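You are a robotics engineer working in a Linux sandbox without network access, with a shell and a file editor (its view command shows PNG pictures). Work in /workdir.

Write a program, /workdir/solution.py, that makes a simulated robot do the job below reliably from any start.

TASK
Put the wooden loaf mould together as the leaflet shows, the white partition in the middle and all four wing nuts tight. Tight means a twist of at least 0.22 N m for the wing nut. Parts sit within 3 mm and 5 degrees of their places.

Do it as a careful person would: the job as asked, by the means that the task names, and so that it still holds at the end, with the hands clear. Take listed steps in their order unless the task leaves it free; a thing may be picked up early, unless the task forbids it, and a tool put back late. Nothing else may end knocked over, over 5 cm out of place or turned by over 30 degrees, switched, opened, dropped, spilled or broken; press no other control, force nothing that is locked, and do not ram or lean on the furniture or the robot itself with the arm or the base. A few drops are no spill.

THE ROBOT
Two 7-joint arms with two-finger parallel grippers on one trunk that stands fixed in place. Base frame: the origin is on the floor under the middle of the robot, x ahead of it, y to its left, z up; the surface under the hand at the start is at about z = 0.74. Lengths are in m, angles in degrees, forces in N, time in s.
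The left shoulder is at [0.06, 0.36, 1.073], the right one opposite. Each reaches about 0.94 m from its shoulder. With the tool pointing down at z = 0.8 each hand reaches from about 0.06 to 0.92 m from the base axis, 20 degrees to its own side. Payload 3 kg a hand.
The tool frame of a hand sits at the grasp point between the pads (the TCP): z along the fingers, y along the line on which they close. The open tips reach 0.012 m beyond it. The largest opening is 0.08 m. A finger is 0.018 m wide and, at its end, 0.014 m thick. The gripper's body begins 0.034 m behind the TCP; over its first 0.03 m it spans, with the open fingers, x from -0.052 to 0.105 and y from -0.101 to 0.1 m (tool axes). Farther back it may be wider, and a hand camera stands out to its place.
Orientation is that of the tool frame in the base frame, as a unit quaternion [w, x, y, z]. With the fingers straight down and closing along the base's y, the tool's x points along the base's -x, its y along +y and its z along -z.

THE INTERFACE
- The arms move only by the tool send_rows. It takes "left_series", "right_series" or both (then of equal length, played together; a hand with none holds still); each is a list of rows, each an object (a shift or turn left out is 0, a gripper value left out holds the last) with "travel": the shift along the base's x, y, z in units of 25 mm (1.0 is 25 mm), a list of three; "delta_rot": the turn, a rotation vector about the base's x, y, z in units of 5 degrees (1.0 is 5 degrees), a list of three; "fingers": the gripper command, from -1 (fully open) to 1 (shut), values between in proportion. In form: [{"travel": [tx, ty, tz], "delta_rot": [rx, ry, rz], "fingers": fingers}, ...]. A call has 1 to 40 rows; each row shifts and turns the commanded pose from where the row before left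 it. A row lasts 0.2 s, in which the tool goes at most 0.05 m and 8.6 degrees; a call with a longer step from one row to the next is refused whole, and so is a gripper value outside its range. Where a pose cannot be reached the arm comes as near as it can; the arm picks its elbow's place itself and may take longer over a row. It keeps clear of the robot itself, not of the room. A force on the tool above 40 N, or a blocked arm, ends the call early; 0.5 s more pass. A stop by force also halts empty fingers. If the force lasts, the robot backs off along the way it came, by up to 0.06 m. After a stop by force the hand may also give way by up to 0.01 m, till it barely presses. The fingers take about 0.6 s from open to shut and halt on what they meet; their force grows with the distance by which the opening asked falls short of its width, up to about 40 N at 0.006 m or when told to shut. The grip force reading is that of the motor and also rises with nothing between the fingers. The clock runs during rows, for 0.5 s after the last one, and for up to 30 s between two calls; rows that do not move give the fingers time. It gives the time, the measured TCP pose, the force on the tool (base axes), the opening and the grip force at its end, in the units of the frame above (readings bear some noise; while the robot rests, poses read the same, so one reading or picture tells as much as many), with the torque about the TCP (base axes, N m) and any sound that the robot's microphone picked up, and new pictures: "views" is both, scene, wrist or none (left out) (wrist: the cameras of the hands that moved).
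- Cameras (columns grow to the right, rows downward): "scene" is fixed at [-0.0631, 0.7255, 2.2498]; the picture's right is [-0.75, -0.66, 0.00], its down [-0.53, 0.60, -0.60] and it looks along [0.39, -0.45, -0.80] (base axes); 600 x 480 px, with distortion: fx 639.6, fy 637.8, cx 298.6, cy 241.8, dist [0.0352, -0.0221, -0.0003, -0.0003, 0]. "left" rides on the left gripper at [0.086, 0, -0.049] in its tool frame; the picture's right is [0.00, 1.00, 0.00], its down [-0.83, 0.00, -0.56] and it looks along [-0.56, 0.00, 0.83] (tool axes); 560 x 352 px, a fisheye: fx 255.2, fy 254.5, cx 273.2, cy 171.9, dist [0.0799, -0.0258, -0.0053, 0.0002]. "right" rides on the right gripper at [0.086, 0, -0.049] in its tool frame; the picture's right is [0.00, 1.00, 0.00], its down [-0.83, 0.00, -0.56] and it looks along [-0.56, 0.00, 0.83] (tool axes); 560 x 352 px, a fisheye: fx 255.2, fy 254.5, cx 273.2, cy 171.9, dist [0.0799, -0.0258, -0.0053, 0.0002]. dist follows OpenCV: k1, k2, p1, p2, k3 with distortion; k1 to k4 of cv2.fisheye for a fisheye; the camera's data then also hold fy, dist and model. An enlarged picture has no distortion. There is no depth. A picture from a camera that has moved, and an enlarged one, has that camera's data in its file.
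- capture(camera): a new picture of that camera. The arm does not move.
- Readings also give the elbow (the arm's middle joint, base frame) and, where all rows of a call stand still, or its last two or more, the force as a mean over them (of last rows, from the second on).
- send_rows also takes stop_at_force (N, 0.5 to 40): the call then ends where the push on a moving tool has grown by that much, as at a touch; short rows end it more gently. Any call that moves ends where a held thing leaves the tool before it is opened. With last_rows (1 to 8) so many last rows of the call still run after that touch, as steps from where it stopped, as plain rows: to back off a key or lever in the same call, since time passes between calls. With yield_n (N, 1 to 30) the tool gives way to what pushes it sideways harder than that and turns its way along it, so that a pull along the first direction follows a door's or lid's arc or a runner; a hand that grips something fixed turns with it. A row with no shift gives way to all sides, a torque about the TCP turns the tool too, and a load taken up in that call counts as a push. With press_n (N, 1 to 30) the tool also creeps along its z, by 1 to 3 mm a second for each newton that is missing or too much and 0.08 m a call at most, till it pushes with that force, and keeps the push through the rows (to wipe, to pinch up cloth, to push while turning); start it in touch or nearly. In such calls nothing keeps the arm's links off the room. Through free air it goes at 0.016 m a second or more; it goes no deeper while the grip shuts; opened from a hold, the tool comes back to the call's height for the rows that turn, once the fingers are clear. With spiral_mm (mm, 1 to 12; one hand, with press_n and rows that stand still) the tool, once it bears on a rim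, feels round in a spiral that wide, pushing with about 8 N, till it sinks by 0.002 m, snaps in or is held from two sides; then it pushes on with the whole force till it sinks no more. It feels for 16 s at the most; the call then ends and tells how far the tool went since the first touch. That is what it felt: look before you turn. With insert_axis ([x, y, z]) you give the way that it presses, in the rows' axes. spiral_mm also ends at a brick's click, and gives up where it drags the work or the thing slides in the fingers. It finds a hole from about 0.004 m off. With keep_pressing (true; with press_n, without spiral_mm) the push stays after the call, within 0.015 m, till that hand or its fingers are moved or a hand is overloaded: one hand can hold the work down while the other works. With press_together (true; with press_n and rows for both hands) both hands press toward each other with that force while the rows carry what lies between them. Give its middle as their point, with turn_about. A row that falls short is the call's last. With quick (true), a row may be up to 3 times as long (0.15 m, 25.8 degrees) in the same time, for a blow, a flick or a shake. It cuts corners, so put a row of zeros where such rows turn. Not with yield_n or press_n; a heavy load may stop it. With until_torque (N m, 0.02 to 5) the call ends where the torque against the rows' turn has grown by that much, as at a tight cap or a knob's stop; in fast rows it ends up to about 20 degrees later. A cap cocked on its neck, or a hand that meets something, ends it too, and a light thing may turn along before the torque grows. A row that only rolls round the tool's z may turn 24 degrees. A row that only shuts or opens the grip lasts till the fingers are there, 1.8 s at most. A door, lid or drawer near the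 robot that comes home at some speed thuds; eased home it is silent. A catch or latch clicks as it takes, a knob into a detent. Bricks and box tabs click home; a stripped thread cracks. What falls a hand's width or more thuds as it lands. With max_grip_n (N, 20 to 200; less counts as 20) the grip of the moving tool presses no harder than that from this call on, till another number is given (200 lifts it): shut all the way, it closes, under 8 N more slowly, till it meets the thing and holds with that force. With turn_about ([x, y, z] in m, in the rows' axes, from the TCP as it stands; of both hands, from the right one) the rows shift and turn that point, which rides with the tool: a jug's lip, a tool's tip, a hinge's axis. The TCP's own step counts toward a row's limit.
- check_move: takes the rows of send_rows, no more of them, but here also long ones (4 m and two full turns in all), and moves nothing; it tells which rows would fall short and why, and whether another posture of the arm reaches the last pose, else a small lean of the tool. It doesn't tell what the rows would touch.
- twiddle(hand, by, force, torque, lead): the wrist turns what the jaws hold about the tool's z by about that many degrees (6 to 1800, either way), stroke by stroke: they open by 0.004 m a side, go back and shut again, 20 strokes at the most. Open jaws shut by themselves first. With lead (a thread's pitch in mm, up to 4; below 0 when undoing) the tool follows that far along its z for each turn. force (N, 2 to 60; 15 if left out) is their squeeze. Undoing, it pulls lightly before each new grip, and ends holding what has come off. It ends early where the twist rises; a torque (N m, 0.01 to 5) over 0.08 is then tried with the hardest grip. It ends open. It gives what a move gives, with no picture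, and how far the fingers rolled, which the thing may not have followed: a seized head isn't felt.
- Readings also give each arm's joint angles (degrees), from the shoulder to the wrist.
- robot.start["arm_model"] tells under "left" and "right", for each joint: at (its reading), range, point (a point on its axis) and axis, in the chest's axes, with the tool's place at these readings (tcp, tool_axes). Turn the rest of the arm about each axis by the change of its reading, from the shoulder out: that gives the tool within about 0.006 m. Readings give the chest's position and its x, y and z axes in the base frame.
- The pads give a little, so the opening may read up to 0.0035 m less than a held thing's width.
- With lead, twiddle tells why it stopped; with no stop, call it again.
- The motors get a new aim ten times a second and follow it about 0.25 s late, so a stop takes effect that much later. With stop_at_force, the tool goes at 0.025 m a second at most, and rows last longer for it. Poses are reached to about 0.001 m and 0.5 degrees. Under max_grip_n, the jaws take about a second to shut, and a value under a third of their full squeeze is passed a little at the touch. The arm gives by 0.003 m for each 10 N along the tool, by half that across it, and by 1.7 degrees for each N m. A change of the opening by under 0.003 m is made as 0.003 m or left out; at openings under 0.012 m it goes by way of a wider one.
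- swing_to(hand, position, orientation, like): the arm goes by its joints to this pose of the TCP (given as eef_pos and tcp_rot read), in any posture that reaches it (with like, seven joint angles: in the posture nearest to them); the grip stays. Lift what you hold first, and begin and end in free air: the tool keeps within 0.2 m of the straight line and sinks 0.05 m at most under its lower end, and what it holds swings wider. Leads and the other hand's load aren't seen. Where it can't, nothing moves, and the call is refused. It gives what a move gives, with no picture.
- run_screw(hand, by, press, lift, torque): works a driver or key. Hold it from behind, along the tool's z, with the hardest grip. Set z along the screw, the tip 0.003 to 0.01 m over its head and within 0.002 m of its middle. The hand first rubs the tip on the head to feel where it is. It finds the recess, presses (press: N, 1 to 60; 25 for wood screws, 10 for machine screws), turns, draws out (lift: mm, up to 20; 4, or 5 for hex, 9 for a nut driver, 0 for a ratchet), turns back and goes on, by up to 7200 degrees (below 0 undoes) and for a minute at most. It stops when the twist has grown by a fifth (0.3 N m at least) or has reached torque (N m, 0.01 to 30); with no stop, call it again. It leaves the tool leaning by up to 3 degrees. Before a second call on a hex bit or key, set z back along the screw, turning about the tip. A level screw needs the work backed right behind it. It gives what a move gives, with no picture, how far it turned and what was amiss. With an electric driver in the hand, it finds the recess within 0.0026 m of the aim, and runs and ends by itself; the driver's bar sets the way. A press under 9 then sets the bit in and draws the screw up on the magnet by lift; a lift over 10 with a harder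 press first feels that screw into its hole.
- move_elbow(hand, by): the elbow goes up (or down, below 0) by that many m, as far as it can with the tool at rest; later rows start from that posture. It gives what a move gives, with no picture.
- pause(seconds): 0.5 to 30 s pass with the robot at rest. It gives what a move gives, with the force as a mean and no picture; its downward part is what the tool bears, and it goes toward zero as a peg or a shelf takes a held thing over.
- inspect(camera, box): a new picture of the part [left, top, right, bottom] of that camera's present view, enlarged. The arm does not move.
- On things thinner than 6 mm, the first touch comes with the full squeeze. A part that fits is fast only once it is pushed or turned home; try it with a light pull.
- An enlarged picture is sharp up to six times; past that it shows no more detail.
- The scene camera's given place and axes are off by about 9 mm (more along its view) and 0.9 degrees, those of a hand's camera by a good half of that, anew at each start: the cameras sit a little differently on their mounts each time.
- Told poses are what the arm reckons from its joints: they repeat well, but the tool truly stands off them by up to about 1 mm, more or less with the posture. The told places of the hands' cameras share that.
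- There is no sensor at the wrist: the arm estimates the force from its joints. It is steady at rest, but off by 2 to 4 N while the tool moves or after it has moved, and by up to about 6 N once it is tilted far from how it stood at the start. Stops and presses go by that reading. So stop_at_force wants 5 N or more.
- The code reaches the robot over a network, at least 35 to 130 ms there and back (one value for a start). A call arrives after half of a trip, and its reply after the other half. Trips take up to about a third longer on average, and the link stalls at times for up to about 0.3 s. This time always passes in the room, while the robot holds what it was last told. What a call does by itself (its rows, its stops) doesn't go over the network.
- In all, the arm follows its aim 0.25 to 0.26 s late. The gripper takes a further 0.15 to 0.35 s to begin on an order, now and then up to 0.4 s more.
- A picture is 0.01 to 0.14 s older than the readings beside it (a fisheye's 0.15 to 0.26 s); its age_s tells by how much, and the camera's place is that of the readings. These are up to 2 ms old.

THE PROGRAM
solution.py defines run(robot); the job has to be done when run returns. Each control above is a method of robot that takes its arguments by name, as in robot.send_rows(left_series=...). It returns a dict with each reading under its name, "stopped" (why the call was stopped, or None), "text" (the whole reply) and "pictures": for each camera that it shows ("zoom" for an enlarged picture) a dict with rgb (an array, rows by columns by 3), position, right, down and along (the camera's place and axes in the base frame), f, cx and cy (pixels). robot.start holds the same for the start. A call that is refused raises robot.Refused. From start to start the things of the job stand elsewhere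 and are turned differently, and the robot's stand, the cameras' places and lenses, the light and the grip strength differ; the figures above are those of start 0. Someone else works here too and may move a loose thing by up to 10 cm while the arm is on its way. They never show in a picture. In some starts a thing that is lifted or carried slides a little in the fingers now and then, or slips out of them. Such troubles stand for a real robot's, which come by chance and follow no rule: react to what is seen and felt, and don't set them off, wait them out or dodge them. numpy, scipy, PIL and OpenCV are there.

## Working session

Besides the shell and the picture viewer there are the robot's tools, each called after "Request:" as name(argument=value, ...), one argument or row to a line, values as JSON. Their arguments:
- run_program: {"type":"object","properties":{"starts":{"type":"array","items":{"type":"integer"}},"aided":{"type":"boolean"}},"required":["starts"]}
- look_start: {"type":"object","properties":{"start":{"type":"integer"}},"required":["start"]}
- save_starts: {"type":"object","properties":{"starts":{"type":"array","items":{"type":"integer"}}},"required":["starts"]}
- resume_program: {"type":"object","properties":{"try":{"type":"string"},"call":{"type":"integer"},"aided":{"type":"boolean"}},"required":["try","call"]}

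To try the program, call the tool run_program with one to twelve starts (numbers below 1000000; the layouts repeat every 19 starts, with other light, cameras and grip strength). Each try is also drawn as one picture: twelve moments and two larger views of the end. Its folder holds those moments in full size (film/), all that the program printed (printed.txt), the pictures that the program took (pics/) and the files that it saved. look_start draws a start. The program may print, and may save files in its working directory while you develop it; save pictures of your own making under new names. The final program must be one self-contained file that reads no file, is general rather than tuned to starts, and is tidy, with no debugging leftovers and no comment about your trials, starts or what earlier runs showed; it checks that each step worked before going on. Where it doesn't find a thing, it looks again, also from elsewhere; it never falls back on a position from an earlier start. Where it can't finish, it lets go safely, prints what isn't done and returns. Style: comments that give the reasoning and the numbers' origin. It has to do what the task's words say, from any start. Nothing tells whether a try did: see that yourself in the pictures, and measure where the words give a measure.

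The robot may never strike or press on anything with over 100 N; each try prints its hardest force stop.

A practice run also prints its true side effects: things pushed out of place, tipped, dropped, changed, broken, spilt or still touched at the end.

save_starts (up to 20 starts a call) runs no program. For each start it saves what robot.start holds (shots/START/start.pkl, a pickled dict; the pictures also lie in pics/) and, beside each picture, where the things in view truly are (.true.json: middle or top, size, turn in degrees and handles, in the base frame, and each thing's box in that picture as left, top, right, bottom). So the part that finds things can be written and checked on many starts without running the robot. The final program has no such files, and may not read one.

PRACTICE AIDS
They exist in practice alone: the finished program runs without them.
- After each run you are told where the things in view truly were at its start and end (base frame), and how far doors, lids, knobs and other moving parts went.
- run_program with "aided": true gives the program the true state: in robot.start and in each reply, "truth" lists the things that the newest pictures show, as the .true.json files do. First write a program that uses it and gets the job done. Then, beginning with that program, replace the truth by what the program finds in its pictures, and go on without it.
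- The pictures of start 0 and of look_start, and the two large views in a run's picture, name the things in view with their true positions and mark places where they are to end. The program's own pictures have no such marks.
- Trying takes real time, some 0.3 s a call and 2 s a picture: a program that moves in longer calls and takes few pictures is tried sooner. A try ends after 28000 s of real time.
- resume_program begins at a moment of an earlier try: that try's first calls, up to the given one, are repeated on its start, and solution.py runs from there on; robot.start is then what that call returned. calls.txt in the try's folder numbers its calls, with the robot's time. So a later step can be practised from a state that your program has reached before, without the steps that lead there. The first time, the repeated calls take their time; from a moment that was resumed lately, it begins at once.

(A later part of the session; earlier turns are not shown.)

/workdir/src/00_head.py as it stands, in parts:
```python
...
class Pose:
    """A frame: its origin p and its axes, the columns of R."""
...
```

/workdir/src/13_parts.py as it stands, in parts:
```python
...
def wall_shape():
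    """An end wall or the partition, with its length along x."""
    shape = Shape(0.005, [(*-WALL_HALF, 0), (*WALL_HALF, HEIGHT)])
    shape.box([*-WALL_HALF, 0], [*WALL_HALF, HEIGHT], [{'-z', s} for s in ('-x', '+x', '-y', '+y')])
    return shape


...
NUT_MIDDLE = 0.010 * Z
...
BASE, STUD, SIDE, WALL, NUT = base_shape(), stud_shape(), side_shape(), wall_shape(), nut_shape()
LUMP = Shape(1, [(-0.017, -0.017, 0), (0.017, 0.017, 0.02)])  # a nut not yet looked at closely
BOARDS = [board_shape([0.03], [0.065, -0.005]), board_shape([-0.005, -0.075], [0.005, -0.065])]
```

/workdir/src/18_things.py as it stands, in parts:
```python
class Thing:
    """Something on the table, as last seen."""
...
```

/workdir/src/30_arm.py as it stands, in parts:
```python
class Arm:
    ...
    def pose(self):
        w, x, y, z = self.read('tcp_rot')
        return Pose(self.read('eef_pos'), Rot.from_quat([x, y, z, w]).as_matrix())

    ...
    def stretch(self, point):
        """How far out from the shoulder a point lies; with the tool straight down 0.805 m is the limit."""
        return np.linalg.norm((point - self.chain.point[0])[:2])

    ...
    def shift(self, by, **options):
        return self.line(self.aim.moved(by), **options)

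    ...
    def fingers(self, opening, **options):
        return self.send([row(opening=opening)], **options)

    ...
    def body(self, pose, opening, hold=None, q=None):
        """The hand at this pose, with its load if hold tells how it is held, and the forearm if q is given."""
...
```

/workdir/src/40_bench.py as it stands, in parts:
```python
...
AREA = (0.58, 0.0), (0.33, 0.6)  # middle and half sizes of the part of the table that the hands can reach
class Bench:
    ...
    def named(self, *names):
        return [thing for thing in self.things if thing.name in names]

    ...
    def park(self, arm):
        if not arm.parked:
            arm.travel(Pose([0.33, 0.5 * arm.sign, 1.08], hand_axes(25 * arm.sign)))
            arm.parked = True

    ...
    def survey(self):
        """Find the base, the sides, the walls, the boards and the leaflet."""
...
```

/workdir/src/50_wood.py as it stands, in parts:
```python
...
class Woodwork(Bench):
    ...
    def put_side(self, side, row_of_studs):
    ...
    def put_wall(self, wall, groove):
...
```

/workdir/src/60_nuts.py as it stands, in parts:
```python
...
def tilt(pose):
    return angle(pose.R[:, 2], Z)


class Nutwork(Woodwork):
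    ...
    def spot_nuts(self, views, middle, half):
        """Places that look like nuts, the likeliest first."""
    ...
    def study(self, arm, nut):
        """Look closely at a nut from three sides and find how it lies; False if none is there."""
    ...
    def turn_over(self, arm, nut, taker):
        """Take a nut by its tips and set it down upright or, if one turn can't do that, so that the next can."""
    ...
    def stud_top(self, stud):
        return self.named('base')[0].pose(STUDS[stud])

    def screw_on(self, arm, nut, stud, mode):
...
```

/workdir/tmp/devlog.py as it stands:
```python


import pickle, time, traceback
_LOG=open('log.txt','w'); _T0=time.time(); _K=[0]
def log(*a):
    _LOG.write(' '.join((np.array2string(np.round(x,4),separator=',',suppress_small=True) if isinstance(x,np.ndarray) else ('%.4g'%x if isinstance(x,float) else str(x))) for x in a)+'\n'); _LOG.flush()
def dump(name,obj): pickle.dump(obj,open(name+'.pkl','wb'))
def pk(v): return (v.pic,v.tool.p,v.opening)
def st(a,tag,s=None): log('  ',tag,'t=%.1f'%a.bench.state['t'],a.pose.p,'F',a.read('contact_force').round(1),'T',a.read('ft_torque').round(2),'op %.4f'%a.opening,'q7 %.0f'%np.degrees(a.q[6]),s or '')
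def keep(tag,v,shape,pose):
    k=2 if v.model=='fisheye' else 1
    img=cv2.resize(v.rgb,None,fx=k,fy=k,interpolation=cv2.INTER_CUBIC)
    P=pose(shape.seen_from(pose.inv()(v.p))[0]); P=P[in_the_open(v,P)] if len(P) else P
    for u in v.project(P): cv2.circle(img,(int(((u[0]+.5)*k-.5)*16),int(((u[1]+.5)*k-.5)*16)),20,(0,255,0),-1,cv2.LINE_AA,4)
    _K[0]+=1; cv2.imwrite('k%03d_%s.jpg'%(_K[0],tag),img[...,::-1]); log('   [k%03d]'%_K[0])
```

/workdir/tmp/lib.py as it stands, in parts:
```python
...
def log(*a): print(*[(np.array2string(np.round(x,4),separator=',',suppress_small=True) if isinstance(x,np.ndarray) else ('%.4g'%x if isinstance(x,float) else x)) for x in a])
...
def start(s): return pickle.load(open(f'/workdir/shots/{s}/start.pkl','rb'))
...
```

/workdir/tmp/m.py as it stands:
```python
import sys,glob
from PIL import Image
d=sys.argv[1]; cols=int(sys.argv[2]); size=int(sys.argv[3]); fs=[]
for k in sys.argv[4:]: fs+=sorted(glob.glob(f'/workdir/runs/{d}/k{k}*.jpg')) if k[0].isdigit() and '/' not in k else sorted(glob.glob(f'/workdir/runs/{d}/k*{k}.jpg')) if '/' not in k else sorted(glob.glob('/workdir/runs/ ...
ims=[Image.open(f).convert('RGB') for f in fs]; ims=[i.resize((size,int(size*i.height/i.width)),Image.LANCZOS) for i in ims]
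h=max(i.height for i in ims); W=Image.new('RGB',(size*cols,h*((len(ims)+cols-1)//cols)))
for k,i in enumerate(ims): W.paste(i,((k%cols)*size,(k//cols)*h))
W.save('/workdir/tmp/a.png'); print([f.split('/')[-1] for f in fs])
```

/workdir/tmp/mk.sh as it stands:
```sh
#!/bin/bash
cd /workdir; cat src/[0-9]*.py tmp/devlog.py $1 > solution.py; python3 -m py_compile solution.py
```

```bash
cd /workdir; cat > tmp/e7.py <<'EOF'
def checkpoint(j,name):
    kinds=[BASE,SIDE,WALL]+BOARDS+[NUT,LUMP]
    d=dict(t=j.state['t'],things=[(t.name,kinds.index(t.shape) if t.shape in kinds else (t.shape.body.middle,t.shape.body.half),t.pose.p,t.pose.R,getattr(t,'row',None)) for t in j.things],
           arms=[(a.fix,a.parked) for a in j.arms],start={k:v for k,v in j.robot.start.items()})
    dump(name,d); log('CHECKPOINT',name,'t',j.state['t'])
def run(robot):
    try:
        j=Nutwork(robot); j.survey()
        spots=j.spot_nuts(j.views,*AREA)[:4]
        nuts=[Thing('nut',LUMP,Pose(p-NUT_MIDDLE)) for p in spots]; j.things+=nuts
        base=j.named('base')[0]; sides=sorted(j.named('side'),key=lambda s:-s.pose.p[1])
        r=1 if base.pose.R[1,1]>0 else -1
        for s,k in zip(sides,(r,-r)): j.put_side(s,k)
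        g=1 if base.pose.R[1,0]>0 else -1
        walls=sorted(j.named('end wall'),key=lambda s:-s.pose.p[1])
        for w,k in zip(walls+j.named('partition'),(g,-g,0)): j.put_wall(w,k)
        checkpoint(j,'walls')
        free=[0,1,2,3]
        for k,nut in enumerate(sorted(nuts,key=lambda n:-n.pose.p[1])):
            arm=min(j.arms,key=lambda a:a.stretch(nut.pose.p))
            stud=min(free,key=lambda s:arm.stretch(j.stud_top(s))); free.remove(stud)
            try:
              for rnd in range(5):
                if not j.study(arm,nut): log('no nut'); break
                if tilt(nut.pose)<12:
                    j.screw_on(arm,nut,stud,'twiddle' if k%2 else 'own'); break
                j.turn_over(arm,nut,arm)
            except Trouble: log(traceback.format_exc()); arm.load=None; arm.fingers(0.06); arm.shift(0.05*Z)
        for a in j.arms: j.park(a)
    except Exception: log(traceback.format_exc())
EOF
tmp/mk.sh tmp/e7.py
```

```text
(no output)
```

Request:
run_program(
  starts=[4,10,18,0],
)

```text
start 4: the program ran to its end; ended at 807 s after 415 calls; force stops 0; side effects: none; picture: runs/016_start4/film.png
truly, at the start (base frame, m): studded base board middle [0.521, -0.084, 0.786], turned 3.0 degrees; grooved side middle [0.447, 0.201, 0.779], turned -97.0 degrees; end wall middle [0.546, 0.231, 0.779], turned -101.0 degrees; grooved side middle [0.479, -0.268, 0.779], turned -6.0 degrees; end wall middle [0.511, -0.349, 0.779], turned -96.0 degrees; loaf partition middle [0.503, -0.418, 0.779], turned -96.0 degrees; wing nut middle [0.584, 0.19, 0.752], turned 23.0 degrees; wing nut middle [0.639, 0.266, 0.752], turned -80.0 degrees; wing nut middle [0.388, -0.308, 0.752], turned -6.0 degrees; wing nut middle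 [0.405, -0.43, 0.752], turned -98.0 degrees; left mould parts board middle [0.501, 0.209, 0.749], turned -101.0 degrees; right mould parts board middle [0.472, -0.34, 0.749], turned -96.0 degrees; loaf mould leaflet middle [0.801, 0.065, 0.873], turned -94.0 degrees
truly, at the end (base frame, m): studded base board middle [0.519, -0.084, 0.786], turned 3.0 degrees; grooved side middle [0.515, -0.032, 0.79], turned -177.0 degrees; end wall middle [0.614, -0.079, 0.79], turned 3.0 degrees; grooved side middle [0.521, -0.136, 0.79], turned 3.0 degrees; end wall middle [0.422, -0.09, 0.79], turned 3.0 degrees; loaf partition middle [0.518, -0.084, 0.79], turned -177.0 degrees; wing nut middle [0.379, -0.179, 0.75], turned 32.0 degrees; wing nut middle [0.398, -0.038, 0.834], turned 107.0 degrees; wing nut middle [0.389, -0.306, 0.752], turned -6.0 degrees; wing nut middle [0.485, -0.187, 0.75], turned 101.0 degrees; right mould parts board middle [0.472, -0.339, 0.749], turned -96.0 degrees

start 10: the program ran to its end; ended at 964 s after 508 calls; force stops 0; side effects: none; picture: runs/016_start10/film.png
truly, at the start (base frame, m): studded base board middle [0.622, -0.049, 0.786], turned 89.0 degrees; grooved side middle [0.463, 0.139, 0.779], turned -113.0 degrees; end wall middle [0.615, 0.29, 0.779], turned -90.0 degrees; grooved side middle [0.602, -0.286, 0.779], turned -13.0 degrees; end wall middle [0.624, -0.37, 0.779], turned -103.0 degrees; loaf partition middle [0.609, -0.438, 0.779], turned -103.0 degrees; wing nut middle [0.707, 0.279, 0.752], turned 21.0 degrees; wing nut middle [0.703, 0.329, 0.752], turned 153.0 degrees; wing nut middle [0.455, -0.161, 0.746], turned -19.0 degrees; wing nut middle [0.533, -0.377, 0.752],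 turned 30.0 degrees; right mould parts board middle [0.586, -0.356, 0.749], turned -103.0 degrees; left mould parts board middle [0.574, 0.26, 0.749], turned -90.0 degrees
truly, at the end (base frame, m): studded base board middle [0.62, -0.049, 0.786], turned 88.0 degrees; grooved side middle [0.567, -0.047, 0.79], turned -92.0 degrees; end wall middle [0.624, 0.047, 0.79], turned -93.0 degrees; grooved side middle [0.671, -0.052, 0.79], turned 88.0 degrees; end wall middle [0.615, -0.145, 0.79], turned 87.0 degrees; loaf partition middle [0.618, -0.049, 0.79], turned 87.0 degrees; wing nut middle [0.708, 0.279, 0.752], turned 21.0 degrees; wing nut middle [0.572, 0.07, 0.833], turned -147.0 degrees; wing nut middle [0.572, -0.204, 0.746], turned 0.0 degrees; wing nut middle [0.726, -0.082, 0.746], turned 155.0 degrees; right mould parts board middle [0.586, -0.356, 0.749], turned -103.0 degrees

start 18: the program ran to its end; ended at 329 s after 197 calls; force stops 0; side effects: none; picture: runs/016_start18/film.png
truly, at the start (base frame, m): studded base board middle [0.608, 0.086, 0.786], turned 86.0 degrees; grooved side middle [0.582, 0.359, 0.779], turned 179.0 degrees; end wall middle [0.523, 0.439, 0.779], turned -89.0 degrees; grooved side middle [0.461, -0.13, 0.779], turned 5.0 degrees; end wall middle [0.507, -0.203, 0.779], turned -85.0 degrees; loaf partition middle [0.512, -0.273, 0.779], turned -85.0 degrees; wing nut middle [0.372, 0.299, 0.751], turned 22.0 degrees; wing nut middle [0.377, 0.499, 0.752], turned 145.0 degrees; wing nut middle [0.361, -0.205, 0.756], turned 10.0 degrees; wing nut middle [0.367, -0.259, 0.752], turned 18.0 degrees; left mould parts board middle [0.483, 0.409, 0.749], turned -89.0 degrees; right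 mould parts board middle [0.467, -0.201, 0.749], turned -85.0 degrees; loaf mould leaflet middle [0.835, 0.009, 0.873], turned -92.0 degrees
truly, at the end (base frame, m): studded base board middle [0.608, 0.085, 0.786], turned 86.0 degrees; grooved side middle [0.555, 0.088, 0.79], turned -94.0 degrees; end wall middle [0.617, 0.18, 0.79], turned 86.0 degrees; grooved side middle [0.661, 0.081, 0.79], turned 86.0 degrees; end wall middle [0.599, -0.012, 0.79], turned -94.0 degrees; loaf partition middle [0.608, 0.084, 0.79], turned -94.0 degrees; wing nut middle [0.372, 0.299, 0.751], turned 22.0 degrees; wing nut middle [0.377, 0.499, 0.752], turned 145.0 degrees; wing nut middle [0.361, -0.205, 0.756], turned 10.0 degrees; wing nut middle [0.367, -0.259, 0.752], turned 18.0 degrees; left mould parts board middle [0.483, 0.409, 0.749], turned -89.0 degrees

start 0: the program ran to its end; ended at 397 s after 221 calls; force stops 0; side effects: lm nut2 is still touched; picture: runs/016_start0/film.png
truly, at the start (base frame, m): studded base board middle [0.628, -0.056, 0.786], turned -35.0 degrees; grooved side middle [0.619, 0.203, 0.779], turned -7.0 degrees; end wall middle [0.671, 0.299, 0.779], turned -97.0 degrees; grooved side middle [0.64, -0.276, 0.779], turned -6.0 degrees; end wall middle [0.671, -0.357, 0.779], turned -96.0 degrees; loaf partition middle [0.663, -0.427, 0.779], turned -96.0 degrees; wing nut middle [0.751, 0.263, 0.752], turned 167.0 degrees; wing nut middle [0.664, 0.386, 0.749], turned -172.0 degrees; wing nut middle [0.495, -0.311, 0.752], turned -62.0 degrees; wing nut middle [0.741, -0.371, 0.752], turned -90.0 degrees; right mould parts board middle [0.632, -0.348, 0.749], turned -96.0 degrees; left mould parts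 board middle [0.627, 0.274, 0.749], turned -97.0 degrees
truly, at the end (base frame, m): studded base board middle [0.627, -0.056, 0.786], turned -35.0 degrees; grooved side middle [0.656, -0.012, 0.79], turned 145.0 degrees; end wall middle [0.547, 0.0, 0.79], turned 145.0 degrees; grooved side middle [0.596, -0.098, 0.79], turned -34.0 degrees; end wall middle [0.705, -0.11, 0.79], turned -35.0 degrees; loaf partition middle [0.626, -0.055, 0.79], turned -35.0 degrees; wing nut middle [0.751, 0.263, 0.752], turned 167.0 degrees; wing nut middle [0.664, 0.386, 0.749], turned -172.0 degrees; wing nut middle [0.511, -0.292, 0.83], turned 59.0 degrees; wing nut middle [0.741, -0.371, 0.752], turned -90.0 degrees; right mould parts board middle [0.632, -0.348, 0.749], turned -96.0 degrees
```

```bash
cd /workdir; sed -n '/CHECKPOINT/,$p' runs/016_start4/log.txt | grep -v "^    \[k" | cut -c1-230 | head -150
```

```text
CHECKPOINT walls t 319.6
   travel t 324.5 [ 0.33,-0.5 , 1.08] off 0.6708 0.1674 elbow 0.00 q7 0 
   travel t 332.3 [0.6419,0.268 ,0.8551] off 1.483 0.2643 elbow 0.00 q7 -1 
study left [0.6386,0.2674,0.752 ] tilt 98 roll 11 low 0.7459 [0.6, 0.4, 0.29, 0.42, 0.27, 0.24]
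   [k024]
   pick lean -20 left 22 inset 1.5 [ 19., 26.,-12.,131.,-19.,  5., 39.]
   travel t 358.9 [0.6372,0.2671,0.8308] off 2.08 0.2061 elbow 0.17 q7 39 
   pinch err [-0.0993, 0.4253,-0.0312] [-0.5, 1.7,-0.4] None
   pinched t=371.0 [0.6376,0.2669,0.8045] F [-1.3, 2.3,-0.7] T [-0.37,-0.45,-0.15] op 0.0346 q7 39 
   nut hold [5.6584,0.1483,7.1231] [-1.0544, 0.1483,-0.1562] [-1.6, 0.8, 1.7] tilt 98 0.7524 op 0.0346
   [k025]
   set down [0.6097,0.2787,0.7622] tilt 24 lean 54 [-15., 32., 11.,119., 61., 58., 37.]
   travel t 379.5 [0.6097,0.2787,0.8322] off 1.477 0.2564 elbow 0.01 q7 1 
   down err [-0.1801,-0.0099, 0.4414] [-0.8, 0.5,-1.7] None 0.0346
   travel t 396.2 [0.6093,0.2716,0.8551] off 1.131 0.5099 elbow 0.04 q7 9 
study left [0.6094,0.2757,0.7563] tilt 0 roll -0 low 0.7462 [0.59, 0.22, 0.19, 0.26, 0.2, 0.29]
   [k026]
   travel t 417.2 [0.6094,0.2757,0.8352] off 0.5294 0.1488 elbow 0.21 q7 37 
   pinch err [0.0617,0.1298,0.3   ] [-0.1, 0.2, 0.7] None
   pinched t=428.9 [0.6091,0.2759,0.8096] F [0. ,0.2,0.1] T [-0.22,-0.26, 0.1 ] op 0.0346 q7 -66 
   travel t 437.2 [ 0.3936,-0.0394, 0.8803] off 2.514 0.5662 elbow 0.04 q7 8 
   refit base [ 0.0536,-2.2757,-0.0292] [-0.  ,-0.  ,-0.14] 0.1599 32
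   nut hold [-1.0573,-0.2689, 4.1048] [-0.8323,-0.2689,-0.4946] [-2.7,-9. ,-1.5] tilt 10 0.3637 op 0.0346
   [k027]
   stud [-0.3615,-0.1302, 0.0011] 0.1605 28
   [k028]
   touch -1.5 t=443.1 [ 0.3969,-0.0405, 0.848 ] F [-0.3, 0.2,-0.4] T [-0.11,-0.34, 0.02] op 0.0346 q7 -163 stopped in row 5 (le
   first -3.1 t=444.7 [ 0.3983,-0.0405, 0.8464] F [2.2,1.1,0.4] T [ 0.03,-0.08, 0.16] op 0.0346 q7 -210 
   gripped t=452.1 [ 0.3987,-0.0379, 0.8459] F [ 0.5, 1.5,-0.7] T [-0.39,-0.14, 0.01] op 0.0346 q7 -32 
   stroke 0 -4.1 t=454.8 [ 0.3962,-0.0378, 0.8454] F [-4.3, 2. ,-1.2] T [-0.23,-0.21, 0.09] op 0.0346 q7 -209 
   gripped t=460.2 [ 0.3974,-0.037 , 0.8452] F [-3.6, 4.3, 1.1] T [-0.19,-0.06, 0.03] op 0.0346 q7 -32 
   stroke 1 -4.6 t=462.8 [ 0.398 ,-0.0371, 0.8449] F [-3.5, 4.4, 1.3] T [-0.32,-0.41, 0.04] op 0.0346 q7 -208 
   gripped t=468.3 [ 0.3978,-0.0376, 0.8448] F [-0.2, 1.1,-0.2] T [-0.19,-0.18, 0.15] op 0.0346 q7 -32 
   stroke 2 -5.2 t=470.6 [ 0.3976,-0.0378, 0.8443] F [-2.2,-2.6, 0.4] T [ 0.02,-0.08, 0.09] op 0.0346 q7 -209 
   gripped t=475.3 [ 0.3981,-0.0373, 0.8445] F [-1. , 1.3, 0. ] T [-0.29,-0.31, 0.06] op 0.0346 q7 -32 
   stroke 3 -5.4 t=477.9 [ 0.3977,-0.0377, 0.8441] F [-2.7, 2.8, 1.1] T [-0.09,-0.16, 0.17] op 0.0346 q7 -209 
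   gripped t=483.5 [ 0.3979,-0.0377, 0.844 ] F [-1.1,-0.4, 0.8] T [-0.19,-0.23, 0.08] op 0.0346 q7 -32 
   stroke 4 -6.0 t=485.7 [ 0.3983,-0.0373, 0.8435] F [-3.1, 6.4, 1.2] T [-0.32,-0.49, 0.02] op 0.0346 q7 -209 
   gripped t=491.3 [ 0.3976,-0.0377, 0.8431] F [-0.1, 1.1,-0.9] T [-0.26,-0.21, 0.14] op 0.0346 q7 -32 
   stroke 5 -6.8 t=493.5 [ 0.3981,-0.0372, 0.8427] F [-0.3, 0.2, 0.4] T [-0.22,-0.17, 0.22] op 0.0346 q7 -209 
   gripped t=498.6 [ 0.3979,-0.0375, 0.8427] F [ 0.1,-0.1,-0.5] T [-0.14,-0.1 , 0.22] op 0.0346 q7 -31 
   stroke 6 -7.0 t=500.9 [ 0.398 ,-0.0375, 0.8425] F [-1.5,-0.3,-0.1] T [-0.12,-0.3 , 0.08] op 0.0346 q7 -208 
   gripped t=506.0 [ 0.3979,-0.0378, 0.8426] F [-2.3, 0.7, 0.1] T [-0.17,-0.35, 0.06] op 0.0346 q7 -31 
      part t=507.8 [ 0.3977,-0.0377, 0.8425] F [-1.1, 1.8, 0.8] T [-0.3 ,-0.31, 0.09] op 0.0346 q7 -60 
      part t=509.6 [ 0.3977,-0.0376, 0.8424] F [-3.7, 4.2, 0.7] T [-0.09,-0.38, 0.  ] op 0.0346 q7 -90 
      part t=511.9 [ 0.3978,-0.0374, 0.8424] F [-3.6, 3.3,-0.1] T [-0.27,-0.33,-0.06] op 0.0346 q7 -119 
      part t=514.1 [ 0.3979,-0.0373, 0.8423] F [-3.7, 3.6, 0.2] T [-0.24,-0.42, 0.02] op 0.0346 q7 -149 
      part t=516.3 [ 0.3981,-0.0373, 0.8422] F [0.1,0.5,1.1] T [-0.26,-0.15, 0.03] op 0.0346 q7 -179 
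      part t=518.9 [ 0.3982,-0.0374, 0.8421] F [ 0.8,-1.2, 0.2] T [-0.07,-0.1 ,-0.01] op 0.0346 q7 -208 
   stroke 7 -7.4 t=518.9 [ 0.3982,-0.0374, 0.8421] F [ 0.8,-1.2, 0.2] T [-0.07,-0.1 ,-0.01] op 0.0346 q7 -208 
   gripped t=523.8 [ 0.3979,-0.038 , 0.8423] F [-1.4, 0.2,-0.2] T [-0.17,-0.3 ,-0.1 ] op 0.0346 q7 -31 
      part t=526.6 [ 0.3978,-0.0378, 0.8422] F [-0.3, 0.7,-0.9] T [-0.31,-0.26, 0.1 ] op 0.0346 q7 -60 stopped in row 6 (left hand): the torque grew by the amount asked; the commanded pose is now the measured one
   stroke 8 -7.3 t=526.6 [ 0.3978,-0.0378, 0.8422] F [-0.3, 0.7,-0.9] T [-0.31,-0.26, 0.1 ] op 0.0346 q7 -60 stopped in row 6 (left hand): the torque grew by the amount asked; the commanded pose is now the measured one
      more t=527.6 [ 0.3977,-0.0378, 0.8422] F [-0.3,-0.6, 0. ] T [-0.18,-0.25, 0.23] op 0.0346 q7 -62 
      more t=528.6 [ 0.3977,-0.0378, 0.8422] F [ 1.1, 0.1,-1. ] T [-0.3 ,-0.02, 0.27] op 0.0346 q7 -64 
      more t=529.6 [ 0.3977,-0.0378, 0.8422] F [-1. ,-0.1,-0.8] T [-0.25,-0.36, 0.16] op 0.0346 q7 -66 
t: 529.6
left_eef_pos: [0.3977, -0.0378, 0.8422]
left_tcp_rot: [-0.002, 0.985, 0.175, -0.001]
left_contact_force: [-1.0, -0.1, -0.8]
left_ft_torque: [-0.25, -0.36, 0.16]
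left_opening: 0.0346
left_fing
   open t=530.7 [ 0.3978,-0.0378, 0.8422] F [-0.9, 0.7,-0.8] T [-0.29,-0.34, 0.16] op 0.0446 q7 -66 
   refit base [ 0.2031, 1.272 ,-0.0019] [0.  ,0.  ,0.16] 0.3615 62
   [k029]
   travel t 537.3 [0.5839,0.196 ,0.8551] off 0.6926 0.4003 elbow 0.24 q7 38 
study left [0.5845,0.1909,0.7519] tilt 98 roll -10 low 0.7459 [0.54, 0.65, 0.65, 0.59, 0.35, 0.37]
   [k030]
   pick lean 46 left 17 inset 1.5 [ 28., 42., -0., 94.,-27., 83.,-26.]
   travel t 563.4 [0.5873,0.1841,0.831 ] off 1.471 0.1632 elbow 0.12 q7 15 
   pinch err [ 0.0723,-0.805 ,-0.1436] [-2.8, 1.2, 1.8] None
   pinched t=573.4 [0.5869,0.1838,0.8048] F [-1.8, 1.4, 0.6] T [-0.49,-0.42,-0.07] op 0.0346 q7 -10 
   nut hold [-5.6016, 0.3002, 9.1208] [-0.9618, 0.3002,-0.0023] [-1.3,-0.8, 0.7] tilt 98 0.6849 op 0.0346
   [k031]
   set down [0.5903,0.1445,0.7664] tilt 16 lean 36 [  26.,  40.,   3.,  94., -20.,  78.,-202.]
   travel t 583 [0.5903,0.1445,0.8364] off 1.806 0.2463 elbow 0.20 q7 24 
   down err [ 0.0783,-0.1207, 0.0266] [-1. , 1.3, 1.1] None 0.0346
   travel t 595.2 [0.5855,0.1517,0.8551] off 0.6093 0.09931 elbow 0.00 q7 -1 
study left [0.5872,0.1481,0.7559] tilt 1 roll -1 low 0.7457 [0.54, 0.55, 0.24, 0.27, 0.24, 0.29]
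   [k032]
   travel t 617.5 [0.5873,0.148 ,0.8352] off 1.252 0.2563 elbow 0.21 q7 34 
   pinch err [ 0.0135, 0.0829,-0.2   ] [-0.2, 0.7, 0.4] None
   pinched t=629.9 [0.5868,0.1479,0.8094] F [0.3,0.3,0. ] T [-0.21,-0.3 , 0.06] op 0.0346 q7 -43 
   travel t 640.2 [ 0.3998,-0.1431, 0.8798] off 2.235 0.2558 elbow 0.06 q7 11 
   refit base [-0.1542, 0.7362,-0.0122] [ 0.  ,-0.  ,-0.51] 0.4298 88
   nut hold [0.1406,0.2684,3.9694] [ 0.0254, 0.2684,-0.4283] [  0. ,-12.5,  1.8] tilt 13 0.3644 op 0.0346
   [k033]
   stud [ 0.0116,-0.5177,-0.0038] 0.2019 28
   [k034]
   touch 0.7 t=646.0 [ 0.4021,-0.1456, 0.8496] F [-0.5, 1.1, 0.7] T [-0.16,-0.36, 0.2 ] op 0.0346 q7 -162 stopped in row 6 (le
   first 1.0 t=647.5 [ 0.4007,-0.1461, 0.8499] F [-1.8, 1. ,-0.7] T [-0.3 ,-0.32, 0.09] op 0.0346 q7 -210 
   gripped t=653.7 [ 0.4036,-0.1428, 0.8489] F [-1.1, 1.4, 1.1] T [-0.23,-0.42, 0.11] op 0.0000 q7 -33 
   stroke 0 0.1 t=655.9 [ 0.4033,-0.1426, 0.849 ] F [-0.9, 1. ,-0.1] T [-0.16,-0.4 ,-0.08] op 0.0000 q7 -210 
   gripped t=660.6 [ 0.4031,-0.1431, 0.8487] F [-1.3, 0.1,-0.2] T [-0.14,-0.36, 0.23] op 0.0000 q7 -33 
   stroke 1 -0.6 t=662.8 [ 0.4025,-0.1429, 0.8483] F [-0.9, 0.7,-0.3] T [-0.21,-0.39, 0.04] op 0.0000 q7 -209 
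   gripped t=667.2 [ 0.4027,-0.1431, 0.8476] F [-0.1, 0.5, 0.9] T [-0.09,-0.26, 0.06] op 0.0000 q7 -33 
   stroke 2 -1.0 t=669.5 [ 0.4032,-0.1428, 0.8479] F [ 1.1, 1.3,-0.1] T [-0.08,-0.11,-0.03] op 0.0000 q7 -209 
   gripped t=675.1 [ 0.4032,-0.1428, 0.8476] F [-1. , 0.1, 0.8] T [-0.09,-0.45, 0.17] op 0.0000 q7 -33 
   stroke 3 -1.8 t=677.3 [ 0.4033,-0.1427, 0.8471] F [-0.3, 0.5, 0.1] T [-0.16,-0.21, 0.03] op 0.0000 q7 -209 
   gripped t=682.4 [ 0.403 ,-0.1432, 0.8469] F [-0.2,-0.2,-0.5] T [-0.17,-0.15, 0.04] op 0.0000 q7 -33 
   stroke 4 -2.5 t=684.6 [ 0.4027,-0.1429, 0.8464] F [-1.8, 1. , 2.1] T [-0.31,-0.49, 0.04] op 0.0000 q7 -209 
   gripped t=689.3 [ 0.4033,-0.1429, 0.8465] F [-0.3, 0.9, 0.3] T [-0.26,-0.33,-0.05] op 0.0000 q7 -33 
   stroke 5 -2.6 t=691.5 [ 0.4036,-0.1429, 0.8463] F [-1.5,-0.3,-0.8] T [ 0.03,-0.39, 0.18] op 0.0000 q7 -209 
t: 698.2
left_eef_pos: [0.4026, -0.1432, 0.8463]
left_tcp_rot: [0.001, 0.887, 0.462, -0.003]
left_contact_force: [-0.5, 0.7, 0.0]
left_mean force: [-0.5, 0.71, -0.05]
left_ft_torque: [-0.13, -0.38, 0.08]
left_opening: 0.0
left_finger_force: 14.4
left_joint angles: [-2.8, 57.4, 65.9, 109.8, -62.8, 59 ...  [-0.112, -0.3228, 1.3479]
chest position: [0.0, 0.0, 1.073]
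chest axes: [[1.0, 0.0, 0.0], [0.0, 1.0, 0.0], [0.0, 0.0, 1.0]]
fingers rolled: 0.0
strokes: 0
stopped: the jaws are shut, and hold nothing
   twiddled -2.6 t=698.2 [ 0.4026,-0.1432, 0.8463] F [-0.5, 0.7, 0. ] T [-0.13,-0.38, 0.08] op 0.0000 q7 -33 
   refit base [-0.3064,-0.0288,-0.0525] [ 0.  ,-0.  , 0.17] 0.2553 33
   [k035]
Traceback (most recent call last):
  File "solution.py", line 1607, in run
    if not j.study(arm,nut): log('no nut'); break
           ~~~~~~~^^^^^^^^^
  File "solution.py", line 1334, in study
    raise Trouble('there is no room to look at a nut')
<run_path>.Trouble: there is no room to look at a nut

   travel t 711.6 [0.33,0.5 ,1.08] off 2.025 0.3153 elbow 0.34 q7 43 
   travel t 722.7 [ 0.41 ,-0.43 , 0.855] off 0.6559 0.3242 elbow 0.02 q7 4 
study right [ 0.4045,-0.4303, 0.7522] tilt 95 roll -11 low 0.7456 [0.52, 0.44, 0.35, 0.27, 0.35, 0.24]
   [k036]
   pick lean -21 left 18 inset 4.5 [  10.,   6., -10., 156., 124.,   3.,-113.]
   travel t 740.9 [ 0.4012,-0.4304, 0.8291] off 1.634 0.1364 elbow 0.01 q7 4 
   pinch err [-0.4763, 0.0017,-0.562 ] [0.3,0.4,0. ] None
   pinched t=750.8 [ 0.4007,-0.4299, 0.8031] F [ 0.2,-0.7, 1.2] T [-0.14,-0.03, 0.17] op 0.0346 q7 -115 
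   nut hold [ 3.2966,-0.1197, 6.2617] [ 0.0542,-0.1197, 0.1242] [-1.6,39.6, 1.1] tilt 55 0.1897 op 0.0346
   [k037]
   set down [ 0.3999,-0.4194, 0.763 ] tilt 18 lean 57 [-22., 16., -9.,145., 53., 69., 16.]
   travel t 758.1 [ 0.3999,-0.4194, 0.833 ] off 1.896 0.2946 elbow 0.06 q7 -5 
   down err [-0.4609, 0.3762,-0.5117] [2.5,0.8,0.6] None 0.0346
   travel t 772.6 [ 0.3994,-0.4136, 0.855 ] off 1.149 0.2979 elbow 0.02 q7 5 
study right [ 0.3999,-0.4056, 0.7559] tilt 0 roll -0 low 0.7459 [0.61, 0.59, 0.23, 0.3, 0.26, 0.22]
   [k038]
   travel t 785.4 [ 0.3999,-0.4056, 0.8352] off 0.178 0.258 elbow 0.00 q7 0 
   pinch err [ 0.1105, 0.2027,-0.2   ] [1. ,0.1,0.3] None
   pinched t=795.3 [ 0.3999,-0.4054, 0.8088] F [ 0.2,-0.8, 0.3] T [ 0.02,-0.13, 0.07] op 0.0346 q7 85 
   travel t 800 [ 0.6293,-0.026 , 0.8799] off 238 163.7 elbow 0.15 q7 154 stopped in row 21 (right hand): the held thing left the tool; the commanded pose is now the measured one
Traceback (most recent call last):
```

```bash
cd /workdir; for s in 18 0; do echo == $s; sed -n '/CHECKPOINT/,$p' runs/016_start$s/log.txt | grep -v "^    \[k" | grep -v '^  File\|^    [a-z~^]'| cut -c1-200 | head -50; done; grep spots runs/016_*/log.txt
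```

```text
== 18
CHECKPOINT walls t 298.2
   travel t 304 [ 0.33,-0.5 , 1.08] off 0.6403 0.2597 elbow 0.08 q7 11 
   travel t 309 [0.378,0.498,0.855] off 1.86 0.4131 elbow 0.04 q7 12 
study left [0.3773,0.4995,0.752 ] tilt 98 roll -11 low 0.7459 [0.66, 0.47, 0.31, 0.34, 0.41, 0.32]
   [k024]
   pick lean -31 left 10 inset 2.0 [ -17.,  11., -12., 145.,  19.,  54.,-169.]
Traceback (most recent call last):
<run_path>.Trouble: there is no clear way for the hand

Traceback (most recent call last):
<run_path>.Trouble: there is no room to look at a nut

Traceback (most recent call last):
<run_path>.Trouble: there is no clear way for the hand

Traceback (most recent call last):
<run_path>.Trouble: there is no room to look at a nut

Traceback (most recent call last):
<run_path>.Trouble: there is no clear way for the hand

== 0
CHECKPOINT walls t 304.7
   travel t 310 [ 0.33,-0.5 , 1.08] off 1.543 0.1343 elbow 0.04 q7 6 
   travel t 317.4 [0.6699,0.384 ,0.8551] off 0.8168 0.212 elbow 0.02 q7 5 
study left [0.6633,0.3858,0.7486] tilt 142 roll -1 low 0.7403 [0.6, 0.44, 0.33, 0.42, 0.38, 0.32]
   [k024]
Traceback (most recent call last):
<run_path>.Trouble: no grip for a nut

Traceback (most recent call last):
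<run_path>.Trouble: there is no clear way for the hand

   travel t 346.7 [0.33,0.5 ,1.08] off 2.229 0.3325 elbow 0.28 q7 36 
   travel t 357.4 [ 0.5  ,-0.308, 0.855] off 0.9995 0.1144 elbow 0.02 q7 -6 
study right [ 0.4952,-0.3108, 0.7515] tilt 117 roll 1 low 0.7457 [0.39, 0.39, 0.6, 0.32, 0.31, 0.3]
   [k025]
   pick lean -31 left 29 inset 2.0 [  18.,  12.,  -7., 145., 127.,  12.,-141.]
   travel t 376.2 [ 0.492 ,-0.3126, 0.8316] off 2.539 0.2151 elbow 0.03 q7 6 
   pinch err [0.5082,0.7671,0.0494] [-3.3, 2.8, 0.8] None
   pinched t=385.8 [ 0.4925,-0.313 , 0.805 ] F [-1.1, 0.8, 0.6] T [-0.15,-0.24,-0.09] op 0.0344 q7 -137 
   nut hold [ 6.934 ,-0.0632, 9.0122] [-0.266 ,-0.0632,-0.8384] [-1.3, 1.7, 0.9] tilt 116 0.7752 op 0.0344
   [k026]
   set down [ 0.5029,-0.289 , 0.7622] tilt 31 lean 54 [  10.,  13.,   8., 150.,-120.,  45., -20.]
   travel t 397 [ 0.5029,-0.289 , 0.8322] off 2.204 0.344 elbow 0.37 q7 -53 
Traceback (most recent call last):
Refused: it found no way there; nothing moved

runs/016_start0/log.txt:spots [([0.748, 0.26], 0.22), ([0.74, -0.374], 0.2), ([0.5, -0.308], 0.19), ([0.67, 0.384], 0.18), ([0.53, 0.35], 0.13), ([0.52, -0.398], 0.11), ([0.522, 0.282], 0.1)]
runs/016_start10/log.txt:spots [([0.706, 0.284], 0.24), ([0.458, -0.158], 0.22), ([0.532, -0.372], 0.2), ([0.7, 0.326], 0.2), ([0.47, 0.256], 0.13), ([0.47, -0.394], 0.12), ([0.484, -0.328], 0.12)]
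runs/016_start18/log.txt:spots [([0.366, -0.258], 0.23), ([0.364, -0.204], 0.21), ([0.366, 0.296], 0.19), ([0.378, 0.498], 0.19), ([0.38, 0.4], 0.12), ([0.642, 0.394], 0.11), ([0.64, 0.334], 0.1)]
runs/016_start4/log.txt:spots [([0.584, 0.196], 0.24), ([0.642, 0.268], 0.22), ([0.41, -0.43], 0.21), ([0.372, -0.316], 0.17), ([0.412, 0.292], 0.13), ([0.398, 0.226], 0.12), ([0.362, -0.39], 0.12)]
```

```bash
cd /workdir; sed -n '/CHECKPOINT/,$p' runs/016_start10/log.txt | grep -v "^    \[k" | grep -v '^  File\|^    [a-z~^]\|~~\|^^^\|travel\|gripped'| cut -c1-200 | head -120; python3 tmp/m.py 016_start4 4 380 025 027 028 029 033 034 035 037
```

```text
CHECKPOINT walls t 312.8
study left [0.7039,0.3281,0.7494] tilt 98 roll 12 low 0.7432 [0.56, 0.54, 0.43, 0.37, 0.32, 0.3]
   [k024]
   pick lean 0 left 62 inset 1.1 [  2., 36.,  1.,105., -1., 39., 66.]
   pinch err [0.0812,0.2275,0.3283] [-0.6,-0.4, 3.8] None
   pinched t=359.5 [0.7056,0.3322,0.8001] F [1.5,0.2,1. ] T [-0.02, 0.12,-0.1 ] op 0.0343 q7 89 
   nut hold [0.2495,0.0892,6.5524] [-0.0574, 0.0892,-1.3581] [3.2,0.7,0.5] tilt 98 0.7625 op 0.0343
   [k025]
   set down [0.7037,0.3469,0.7601] tilt 89 lean 9 [  5., 34., -3.,109.,-11., 33., 72.]
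   down err [-0.2871, 0.4558,-0.1226] [1.1,1.1,2.7] None 0.0343
study left [0.6998,0.3456,0.7492] tilt 98 roll -10 low 0.7431 [0.59, 0.46, 0.42, 0.3, 0.32, 0.28]
   [k026]
   pick lean -26 left 15 inset 1.1 [  -9.,  42.,   6.,  92.,  19.,  62.,-136.]
   pinch err [-0.161 ,-0.1739, 0.5467] [ 2. ,-0.3, 3.2] None
   pinched t=411.8 [0.7009,0.3477,0.8034] F [ 1.7, 0.1,-0.5] T [ 0.08, 0.04,-0.17] op 0.0343 q7 -135 
   nut hold [ 6.4759,-0.1018, 7.3915] [-0.1988,-0.1018,-1.7565] [-0.3,-0.2, 0.3] tilt 98 0.8547 op 0.0343
   [k027]
   set down [0.7008,0.3504,0.7615] tilt 18 lean 54 [-22., 45., 13., 96., 49., 65., 46.]
   down err [ 0.3286,-0.2898,-0.3838] [ 0.7,-0.3, 2.3] None 0.0343
study left [0.702 ,0.3436,0.7527] tilt 1 roll -1 low 0.7426 [0.43, 0.28, 0.22, 0.26, 0.18, 0.22]
   [k028]
   pinch err [-0.6089,-0.0559, 0.    ] [0.9,0.4,2.6] None
   pinched t=468.5 [0.7021,0.3437,0.8034] F [ 0.7, 0.1,-0.6] T [0.03,0.13,0.02] op 0.0348 q7 -97 
   refit base [1.4853,1.3964,0.0118] [-0.01, 0.  , 0.48] 0.6743 32
   nut hold [-0.393 ,-0.1622, 3.6374] [-0.6571,-0.1622,-0.9631] [  0.6,-21. , -1. ] tilt 21 0.2544 op 0.0348
   [k029]
   stud [-0.9201, 0.2894, 0.008 ] 0.8382 28
   [k030]
   touch -7.8 t=480.5 [0.5714,0.0706,0.842 ] F [1.8,0.1,2. ] T [0.11,0.17,0.05] op 0.0348 q7 -165 
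   first -6.5 t=482.1 [0.5723,0.0709,0.8433] F [ 0.6, 1.4,-5.5] T [-0.01, 0.16,-0.05] op 0.0346 q7 -210 
   stroke 0 -6.0 t=490.7 [0.5715,0.0698,0.8438] F [ 1.8,-0.5, 1. ] T [-0.04, 0.14, 0.05] op 0.0346 q7 -209 
   stroke 1 -6.4 t=498.5 [0.5716,0.0698,0.8434] F [ 0.4,-0.2,-1.5] T [0.01,0.04,0.02] op 0.0346 q7 -209 
   stroke 2 -6.8 t=507.1 [0.5719,0.0702,0.843 ] F [ 1. ,-1. ,-0.9] T [0.01,0.04,0.03] op 0.0346 q7 -209 
   stroke 3 -7.0 t=515.0 [0.5719,0.0706,0.8428] F [-0.4,-1. , 2.4] T [ 0.04,-0.09, 0.01] op 0.0346 q7 -209 
   stroke 4 -7.8 t=523.4 [0.572 ,0.0701,0.842 ] F [ 2.4,-1.7,-0.9] T [0.06,0.07,0.12] op 0.0346 q7 -208 
   stroke 5 -8.5 t=532.0 [0.5714,0.0697,0.8413] F [ 0.3, 0.7,-1.3] T [-0.21,-0.02, 0.01] op 0.0346 q7 -208 
   stroke 6 -8.6 t=539.2 [0.5715,0.0697,0.8412] F [-0.2,-1.2, 2.5] T [ 0.17,-0.04,-0.09] op 0.0346 q7 -208 
      part t=546.0 [0.5715,0.0699,0.841 ] F [-0.5,-0.7, 0.7] T [-0.03, 0.05, 0.02] op 0.0346 q7 -62 
      part t=547.8 [0.5714,0.07  ,0.8409] F [1.8,0.2,2.5] T [-0.02, 0.3 ,-0.05] op 0.0343 q7 -91 
      part t=549.5 [0.5714,0.07  ,0.8408] F [ 0.7,-0.8, 1.4] T [0.22,0.13,0.05] op 0.0346 q7 -120 
      part t=551.3 [0.5714,0.0701,0.8407] F [ 1.6,-0.1, 0.6] T [ 0.01, 0.22,-0.06] op 0.0346 q7 -149 
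      part t=553.1 [0.5716,0.07  ,0.8406] F [-0.7, 1.2, 1.7] T [0.04,0.13,0.08] op 0.0346 q7 -179 
      part t=555.6 [0.5717,0.07  ,0.8405] F [ 1.9,-1.4,-1.7] T [ 0.09,-0.04,-0.04] op 0.0346 q7 -209 
   stroke 7 -9.3 t=555.6 [0.5717,0.07  ,0.8405] F [ 1.9,-1.4,-1.7] T [ 0.09,-0.04,-0.04] op 0.0346 q7 -209 
      part t=563.1 [0.5713,0.0694,0.8407] F [-2.8,-1.5, 1.6] T [ 0.02,-0.06, 0.02] op 0.0346 q7 -62 
      part t=564.9 [0.5711,0.0696,0.8406] F [-2.5, 1.3, 2.4] T [0.04,0.02,0.03] op 0.0346 q7 -91 
      part t=566.6 [0.5712,0.0701,0.8404] F [-2. , 1.1, 1. ] T [0.14,0.1 ,0.06] op 0.0346 q7 -120 
      part t=568.4 [0.5713,0.0704,0.8403] F [-3.7, 3.2, 1.3] T [-0.14,-0.12, 0.06] op 0.0346 q7 -150 
      part t=570.2 [0.5716,0.0705,0.8402] F [-2.9, 2.1, 2.2] T [ 0.1 ,-0.02,-0.12] op 0.0346 q7 -179 
      part t=571.9 [0.5719,0.0708,0.84  ] F [ 3.6,-0.1, 1.4] T [0.23,0.1 ,0.01] op 0.0346 q7 -208 
   stroke 8 -9.8 t=571.9 [0.5719,0.0708,0.84  ] F [ 3.6,-0.1, 1.4] T [0.23,0.1 ,0.01] op 0.0346 q7 -208 
      part t=578.5 [0.5718,0.0699,0.8402] F [ 0.3,-0.4, 2.6] T [-0.04, 0.09,-0.12] op 0.0346 q7 -62 
      part t=580.3 [0.5716,0.0701,0.84  ] F [1.7,1.7,0.2] T [ 0.12, 0.21,-0.14] op 0.0343 q7 -90 
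      part t=582.5 [0.5716,0.0703,0.8399] F [-1.2, 2.3, 3.6] T [-0.09, 0.12, 0.03] op 0.0346 q7 -120 
      part t=584.2 [0.5717,0.0704,0.8399] F [-3.1, 2. , 1.7] T [ 0.16,-0.06,-0.1 ] op 0.0346 q7 -150 
      part t=586.4 [0.5719,0.0705,0.8398] F [-1. , 3.4, 4. ] T [ 0.3 ,-0.3 ,-0.01] op 0.0346 q7 -179 
      part t=588.2 [0.5721,0.0705,0.8397] F [1.4,2. ,1.4] T [ 0.04,-0.14,-0.09] op 0.0346 q7 -208 
   stroke 9 -10.1 t=588.2 [0.5721,0.0705,0.8397] F [1.4,2. ,1.4] T [ 0.04,-0.14,-0.09] op 0.0346 q7 -208 
      part t=594.9 [0.5716,0.0695,0.8396] F [ 0.5,-0.5, 1.1] T [ 0.12, 0.09,-0.1 ] op 0.0346 q7 -62 
      part t=596.6 [0.571 ,0.0699,0.8397] F [-1. , 0.7, 0.3] T [ 0.07, 0.02,-0.05] op 0.0346 q7 -90 
      part t=598.4 [0.571 ,0.0703,0.8396] F [-1.3, 1.9, 1.2] T [-0.02, 0.17,-0.12] op 0.0346 q7 -120 
      part t=600.6 [0.5716,0.0707,0.8393] F [-2.7, 3.2, 0.9] T [ 0.03,-0.08, 0.03] op 0.0346 q7 -150 
      part t=602.4 [0.5719,0.0709,0.8392] F [-1.3, 2.6, 2.6] T [ 0.  , 0.06,-0.04] op 0.0346 q7 -179 
      part t=604.1 [0.5723,0.0708,0.8394] F [1.6,1.9,1.9] T [-0.02,-0.06,-0.02] op 0.0346 q7 -208 
   stroke 10 -10.4 t=604.1 [0.5723,0.0708,0.8394] F [1.6,1.9,1.9] T [-0.02,-0.06,-0.02] op 0.0346 q7 -208 
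      part t=610.7 [0.5716,0.0699,0.8388] F [ 0.1,-1.7, 0.9] T [ 0.17,-0.08,-0.08] op 0.0346 q7 -61 
      part t=612.9 [0.5714,0.07  ,0.8387] F [1. ,0.2,1.1] T [-0.15, 0.01, 0.05] op 0.0346 q7 -90 
      part t=614.6 [0.5715,0.0702,0.8387] F [-1. , 0.8, 0.6] T [-0.03,-0.07,-0.03] op 0.0346 q7 -120 
      part t=617.1 [0.572 ,0.0703,0.8385] F [-0.1,-1.1,-1. ] T [-0.01,-0.17,-0.02] op 0.0346 q7 -149 
      part t=618.5 [0.572 ,0.0704,0.8385] F [-1.2, 0.8, 0.7] T [ 0.01,-0.07,-0.15] op 0.0346 q7 -163 stopped in row 4 (left hand): the torque grew by the amount asked; the commanded pose is now the me
   stroke 11 -11.3 t=618.5 [0.572 ,0.0704,0.8385] F [-1.2, 0.8, 0.7] T [ 0.01,-0.07,-0.15] op 0.0346 q7 -163 stopped in row 4 (left hand): the torque grew by the amount asked; the commanded pose is no
      more t=620.2 [0.572 ,0.0704,0.8385] F [-1.7,-0.8, 4.1] T [ 0.21,-0.13, 0.11] op 0.0346 q7 -164 
      more t=621.2 [0.572 ,0.0704,0.8385] F [0. ,0.5,5.5] T [-0.07,-0.02, 0.3 ] op 0.0346 q7 -166 
      more t=622.2 [0.572 ,0.0704,0.8385] F [-0.8,-0.2, 4.1] T [ 0.03,-0.16, 0.24] op 0.0346 q7 -168 
t: 622.2
left_eef_pos: [0.572, 0.0704, 0.8385]
left_tcp_rot: [0.001, 0.869, -0.495, 0.002]
left_contact_force: [-0.8, -0.2, 4.1]
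left_ft_torque: [0.03, -0.16, 0.24]
left_opening: 0.0346
left_finger_fo
   open t=623.1 [0.5716,0.0706,0.8373] F [ 0. ,-0.3, 0.7] T [-0.02,-0.07, 0.03] op 0.0444 q7 -168 
   refit base [-1.1005,-1.4621, 0.0497] [ 0.  ,-0.  ,-0.04] 0.549 32
   [k031]
study left [0.7075,0.2796,0.7479] tilt 97 roll -11 low 0.7417 [0.59, 0.49, 0.47, 0.51, 0.41, 0.34]
   [k032]
Traceback (most recent call last):
<run_path>.Trouble: no grip for a nut

study right [ 0.4549,-0.1617, 0.746 ] tilt 98 roll 11 low 0.7400 [0.66, 0.68, 0.49, 0.51, 0.35, 0.36]
   [k033]
   pick lean 46 left 16 inset 1.5 [ 10., 12.,  9.,149.,110., 35., 24.]
   pinch err [-0.3661, 0.0659, 0.4586] [1.9,0.8,1.5] None
   pinched t=695.9 [ 0.4516,-0.1686, 0.7996] F [2.1,0.8,0.8] T [-0.4 ,-0.13, 0.09] op 0.0343 q7 26 
   nut hold [-5.8616,-0.0726, 9.3434] [-0.228 ,-0.0726, 0.4584] [ 0.5,-0.3, 0.9] tilt 98 0.7003 op 0.0343
   [k034]
   set down [ 0.4526,-0.3775, 0.7664] tilt 15 lean 36 [ -10.,   9.,  -3., 148.,  54.,  46.,-149.]
   down err [-0.2781,-0.0756,-0.0669] [0.8,1. ,3.3] None 0.0343
study right [ 0.4524,-0.3723, 0.7561] tilt 0 roll 0 low 0.7461 [0.6, 0.61, 0.27, 0.33, 0.28, 0.26]
   [k035]
   pinch err [ 0.294 ,-0.0701,-0.5   ] [ 1.5,-1.2, 1.6] None
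   pinched t=743.9 [ 0.4527,-0.3722, 0.8087] F [0.9,0.2,0.2] T [-0.25,-0.14,-0.29] op 0.0346 q7 77 
   refit base [1.9355,1.245 ,0.001 ] [-0.  ,-0.  ,-0.86] 0.5353 22
   nut hold [-0.4273,-0.0489, 4.3005] [-0.5324,-0.0489, 0.3003] [ 0. ,-0.5, 0.4] tilt 1 0.7375 op 0.0346
   [k036]
   stud [ 0.1072,-0.3123,-0.0009] 0.1373 28
   [k037]
   touch 1.1 t=758.9 [ 0.5692,-0.1648, 0.8507] F [0.2,0.2,1.2] T [-0.23, 0.  , 0.11] op 0.0346 q7 -156 stopped in row 5 (ri
   first 1.1 t=762.7 [ 0.5687,-0.1652, 0.8507] F [ 0.8,-1.2, 3.4] T [-0.13,-0.18, 0.04] op 0.0346 q7 90 
   stroke 0 0.0 t=771.5 [ 0.5695,-0.166 , 0.8496] F [ 1.1,-0.1, 0.8] T [-0.1 ,-0.11,-0.05] op 0.0000 q7 90 
   stroke 1 -0.2 t=778.2 [ 0.5693,-0.1659, 0.8494] F [ 1.4,-0.7, 1.9] T [-0.26,-0.1 ,-0.06] op 0.0000 q7 90 
   stroke 2 -1.3 t=785.6 [ 0.5691,-0.166 , 0.8483] F [ 0.4,-0.2, 0.9] T [-0.23,-0.03, 0.03] op 0.0000 q7 90 
   stroke 3 -1.8 t=793.3 [ 0.5692,-0.1654, 0.8478] F [0.6,0.6,1. ] T [-0.27,-0.13,-0.06] op 0.0000 q7 48 stopped in row 8 (right hand): the torque grew by the amount asked; the commanded pose is now t
      more t=794.2 [ 0.5692,-0.1663, 0.8478] F [0.7,0.1,1.3] T [-0.22,-0.2 ,-0.07] op 0.0000 q7 50 
      more t=795.2 [ 0.5693,-0.1664, 0.8478] F [0.3,0.4,1.2] T [-0.26,-0.16,-0.12] op 0.0000 q7 51 
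      more t=796.2 [ 0.5693,-0.1665, 0.8478] F [0.6,0.3,1. ] T [-0.26,-0.05,-0.1 ] op 0.0000 q7 53 
t: 796.2
left_eef_pos: [0.3301, 0.4998, 1.0799]
left_tcp_rot: [-0.002, -0.215, 0.977, 0.0]
left_contact_force: [0.3, -0.8, 1.4]
['k025_nuthold.jpg', 'k027_nuthold.jpg', 'k028_stud.jpg', 'k029_done.jpg', 'k033_nuthold.jpg', 'k034_stud.jpg', 'k035_done.jpg', 'k037_nuthold.jpg']
```

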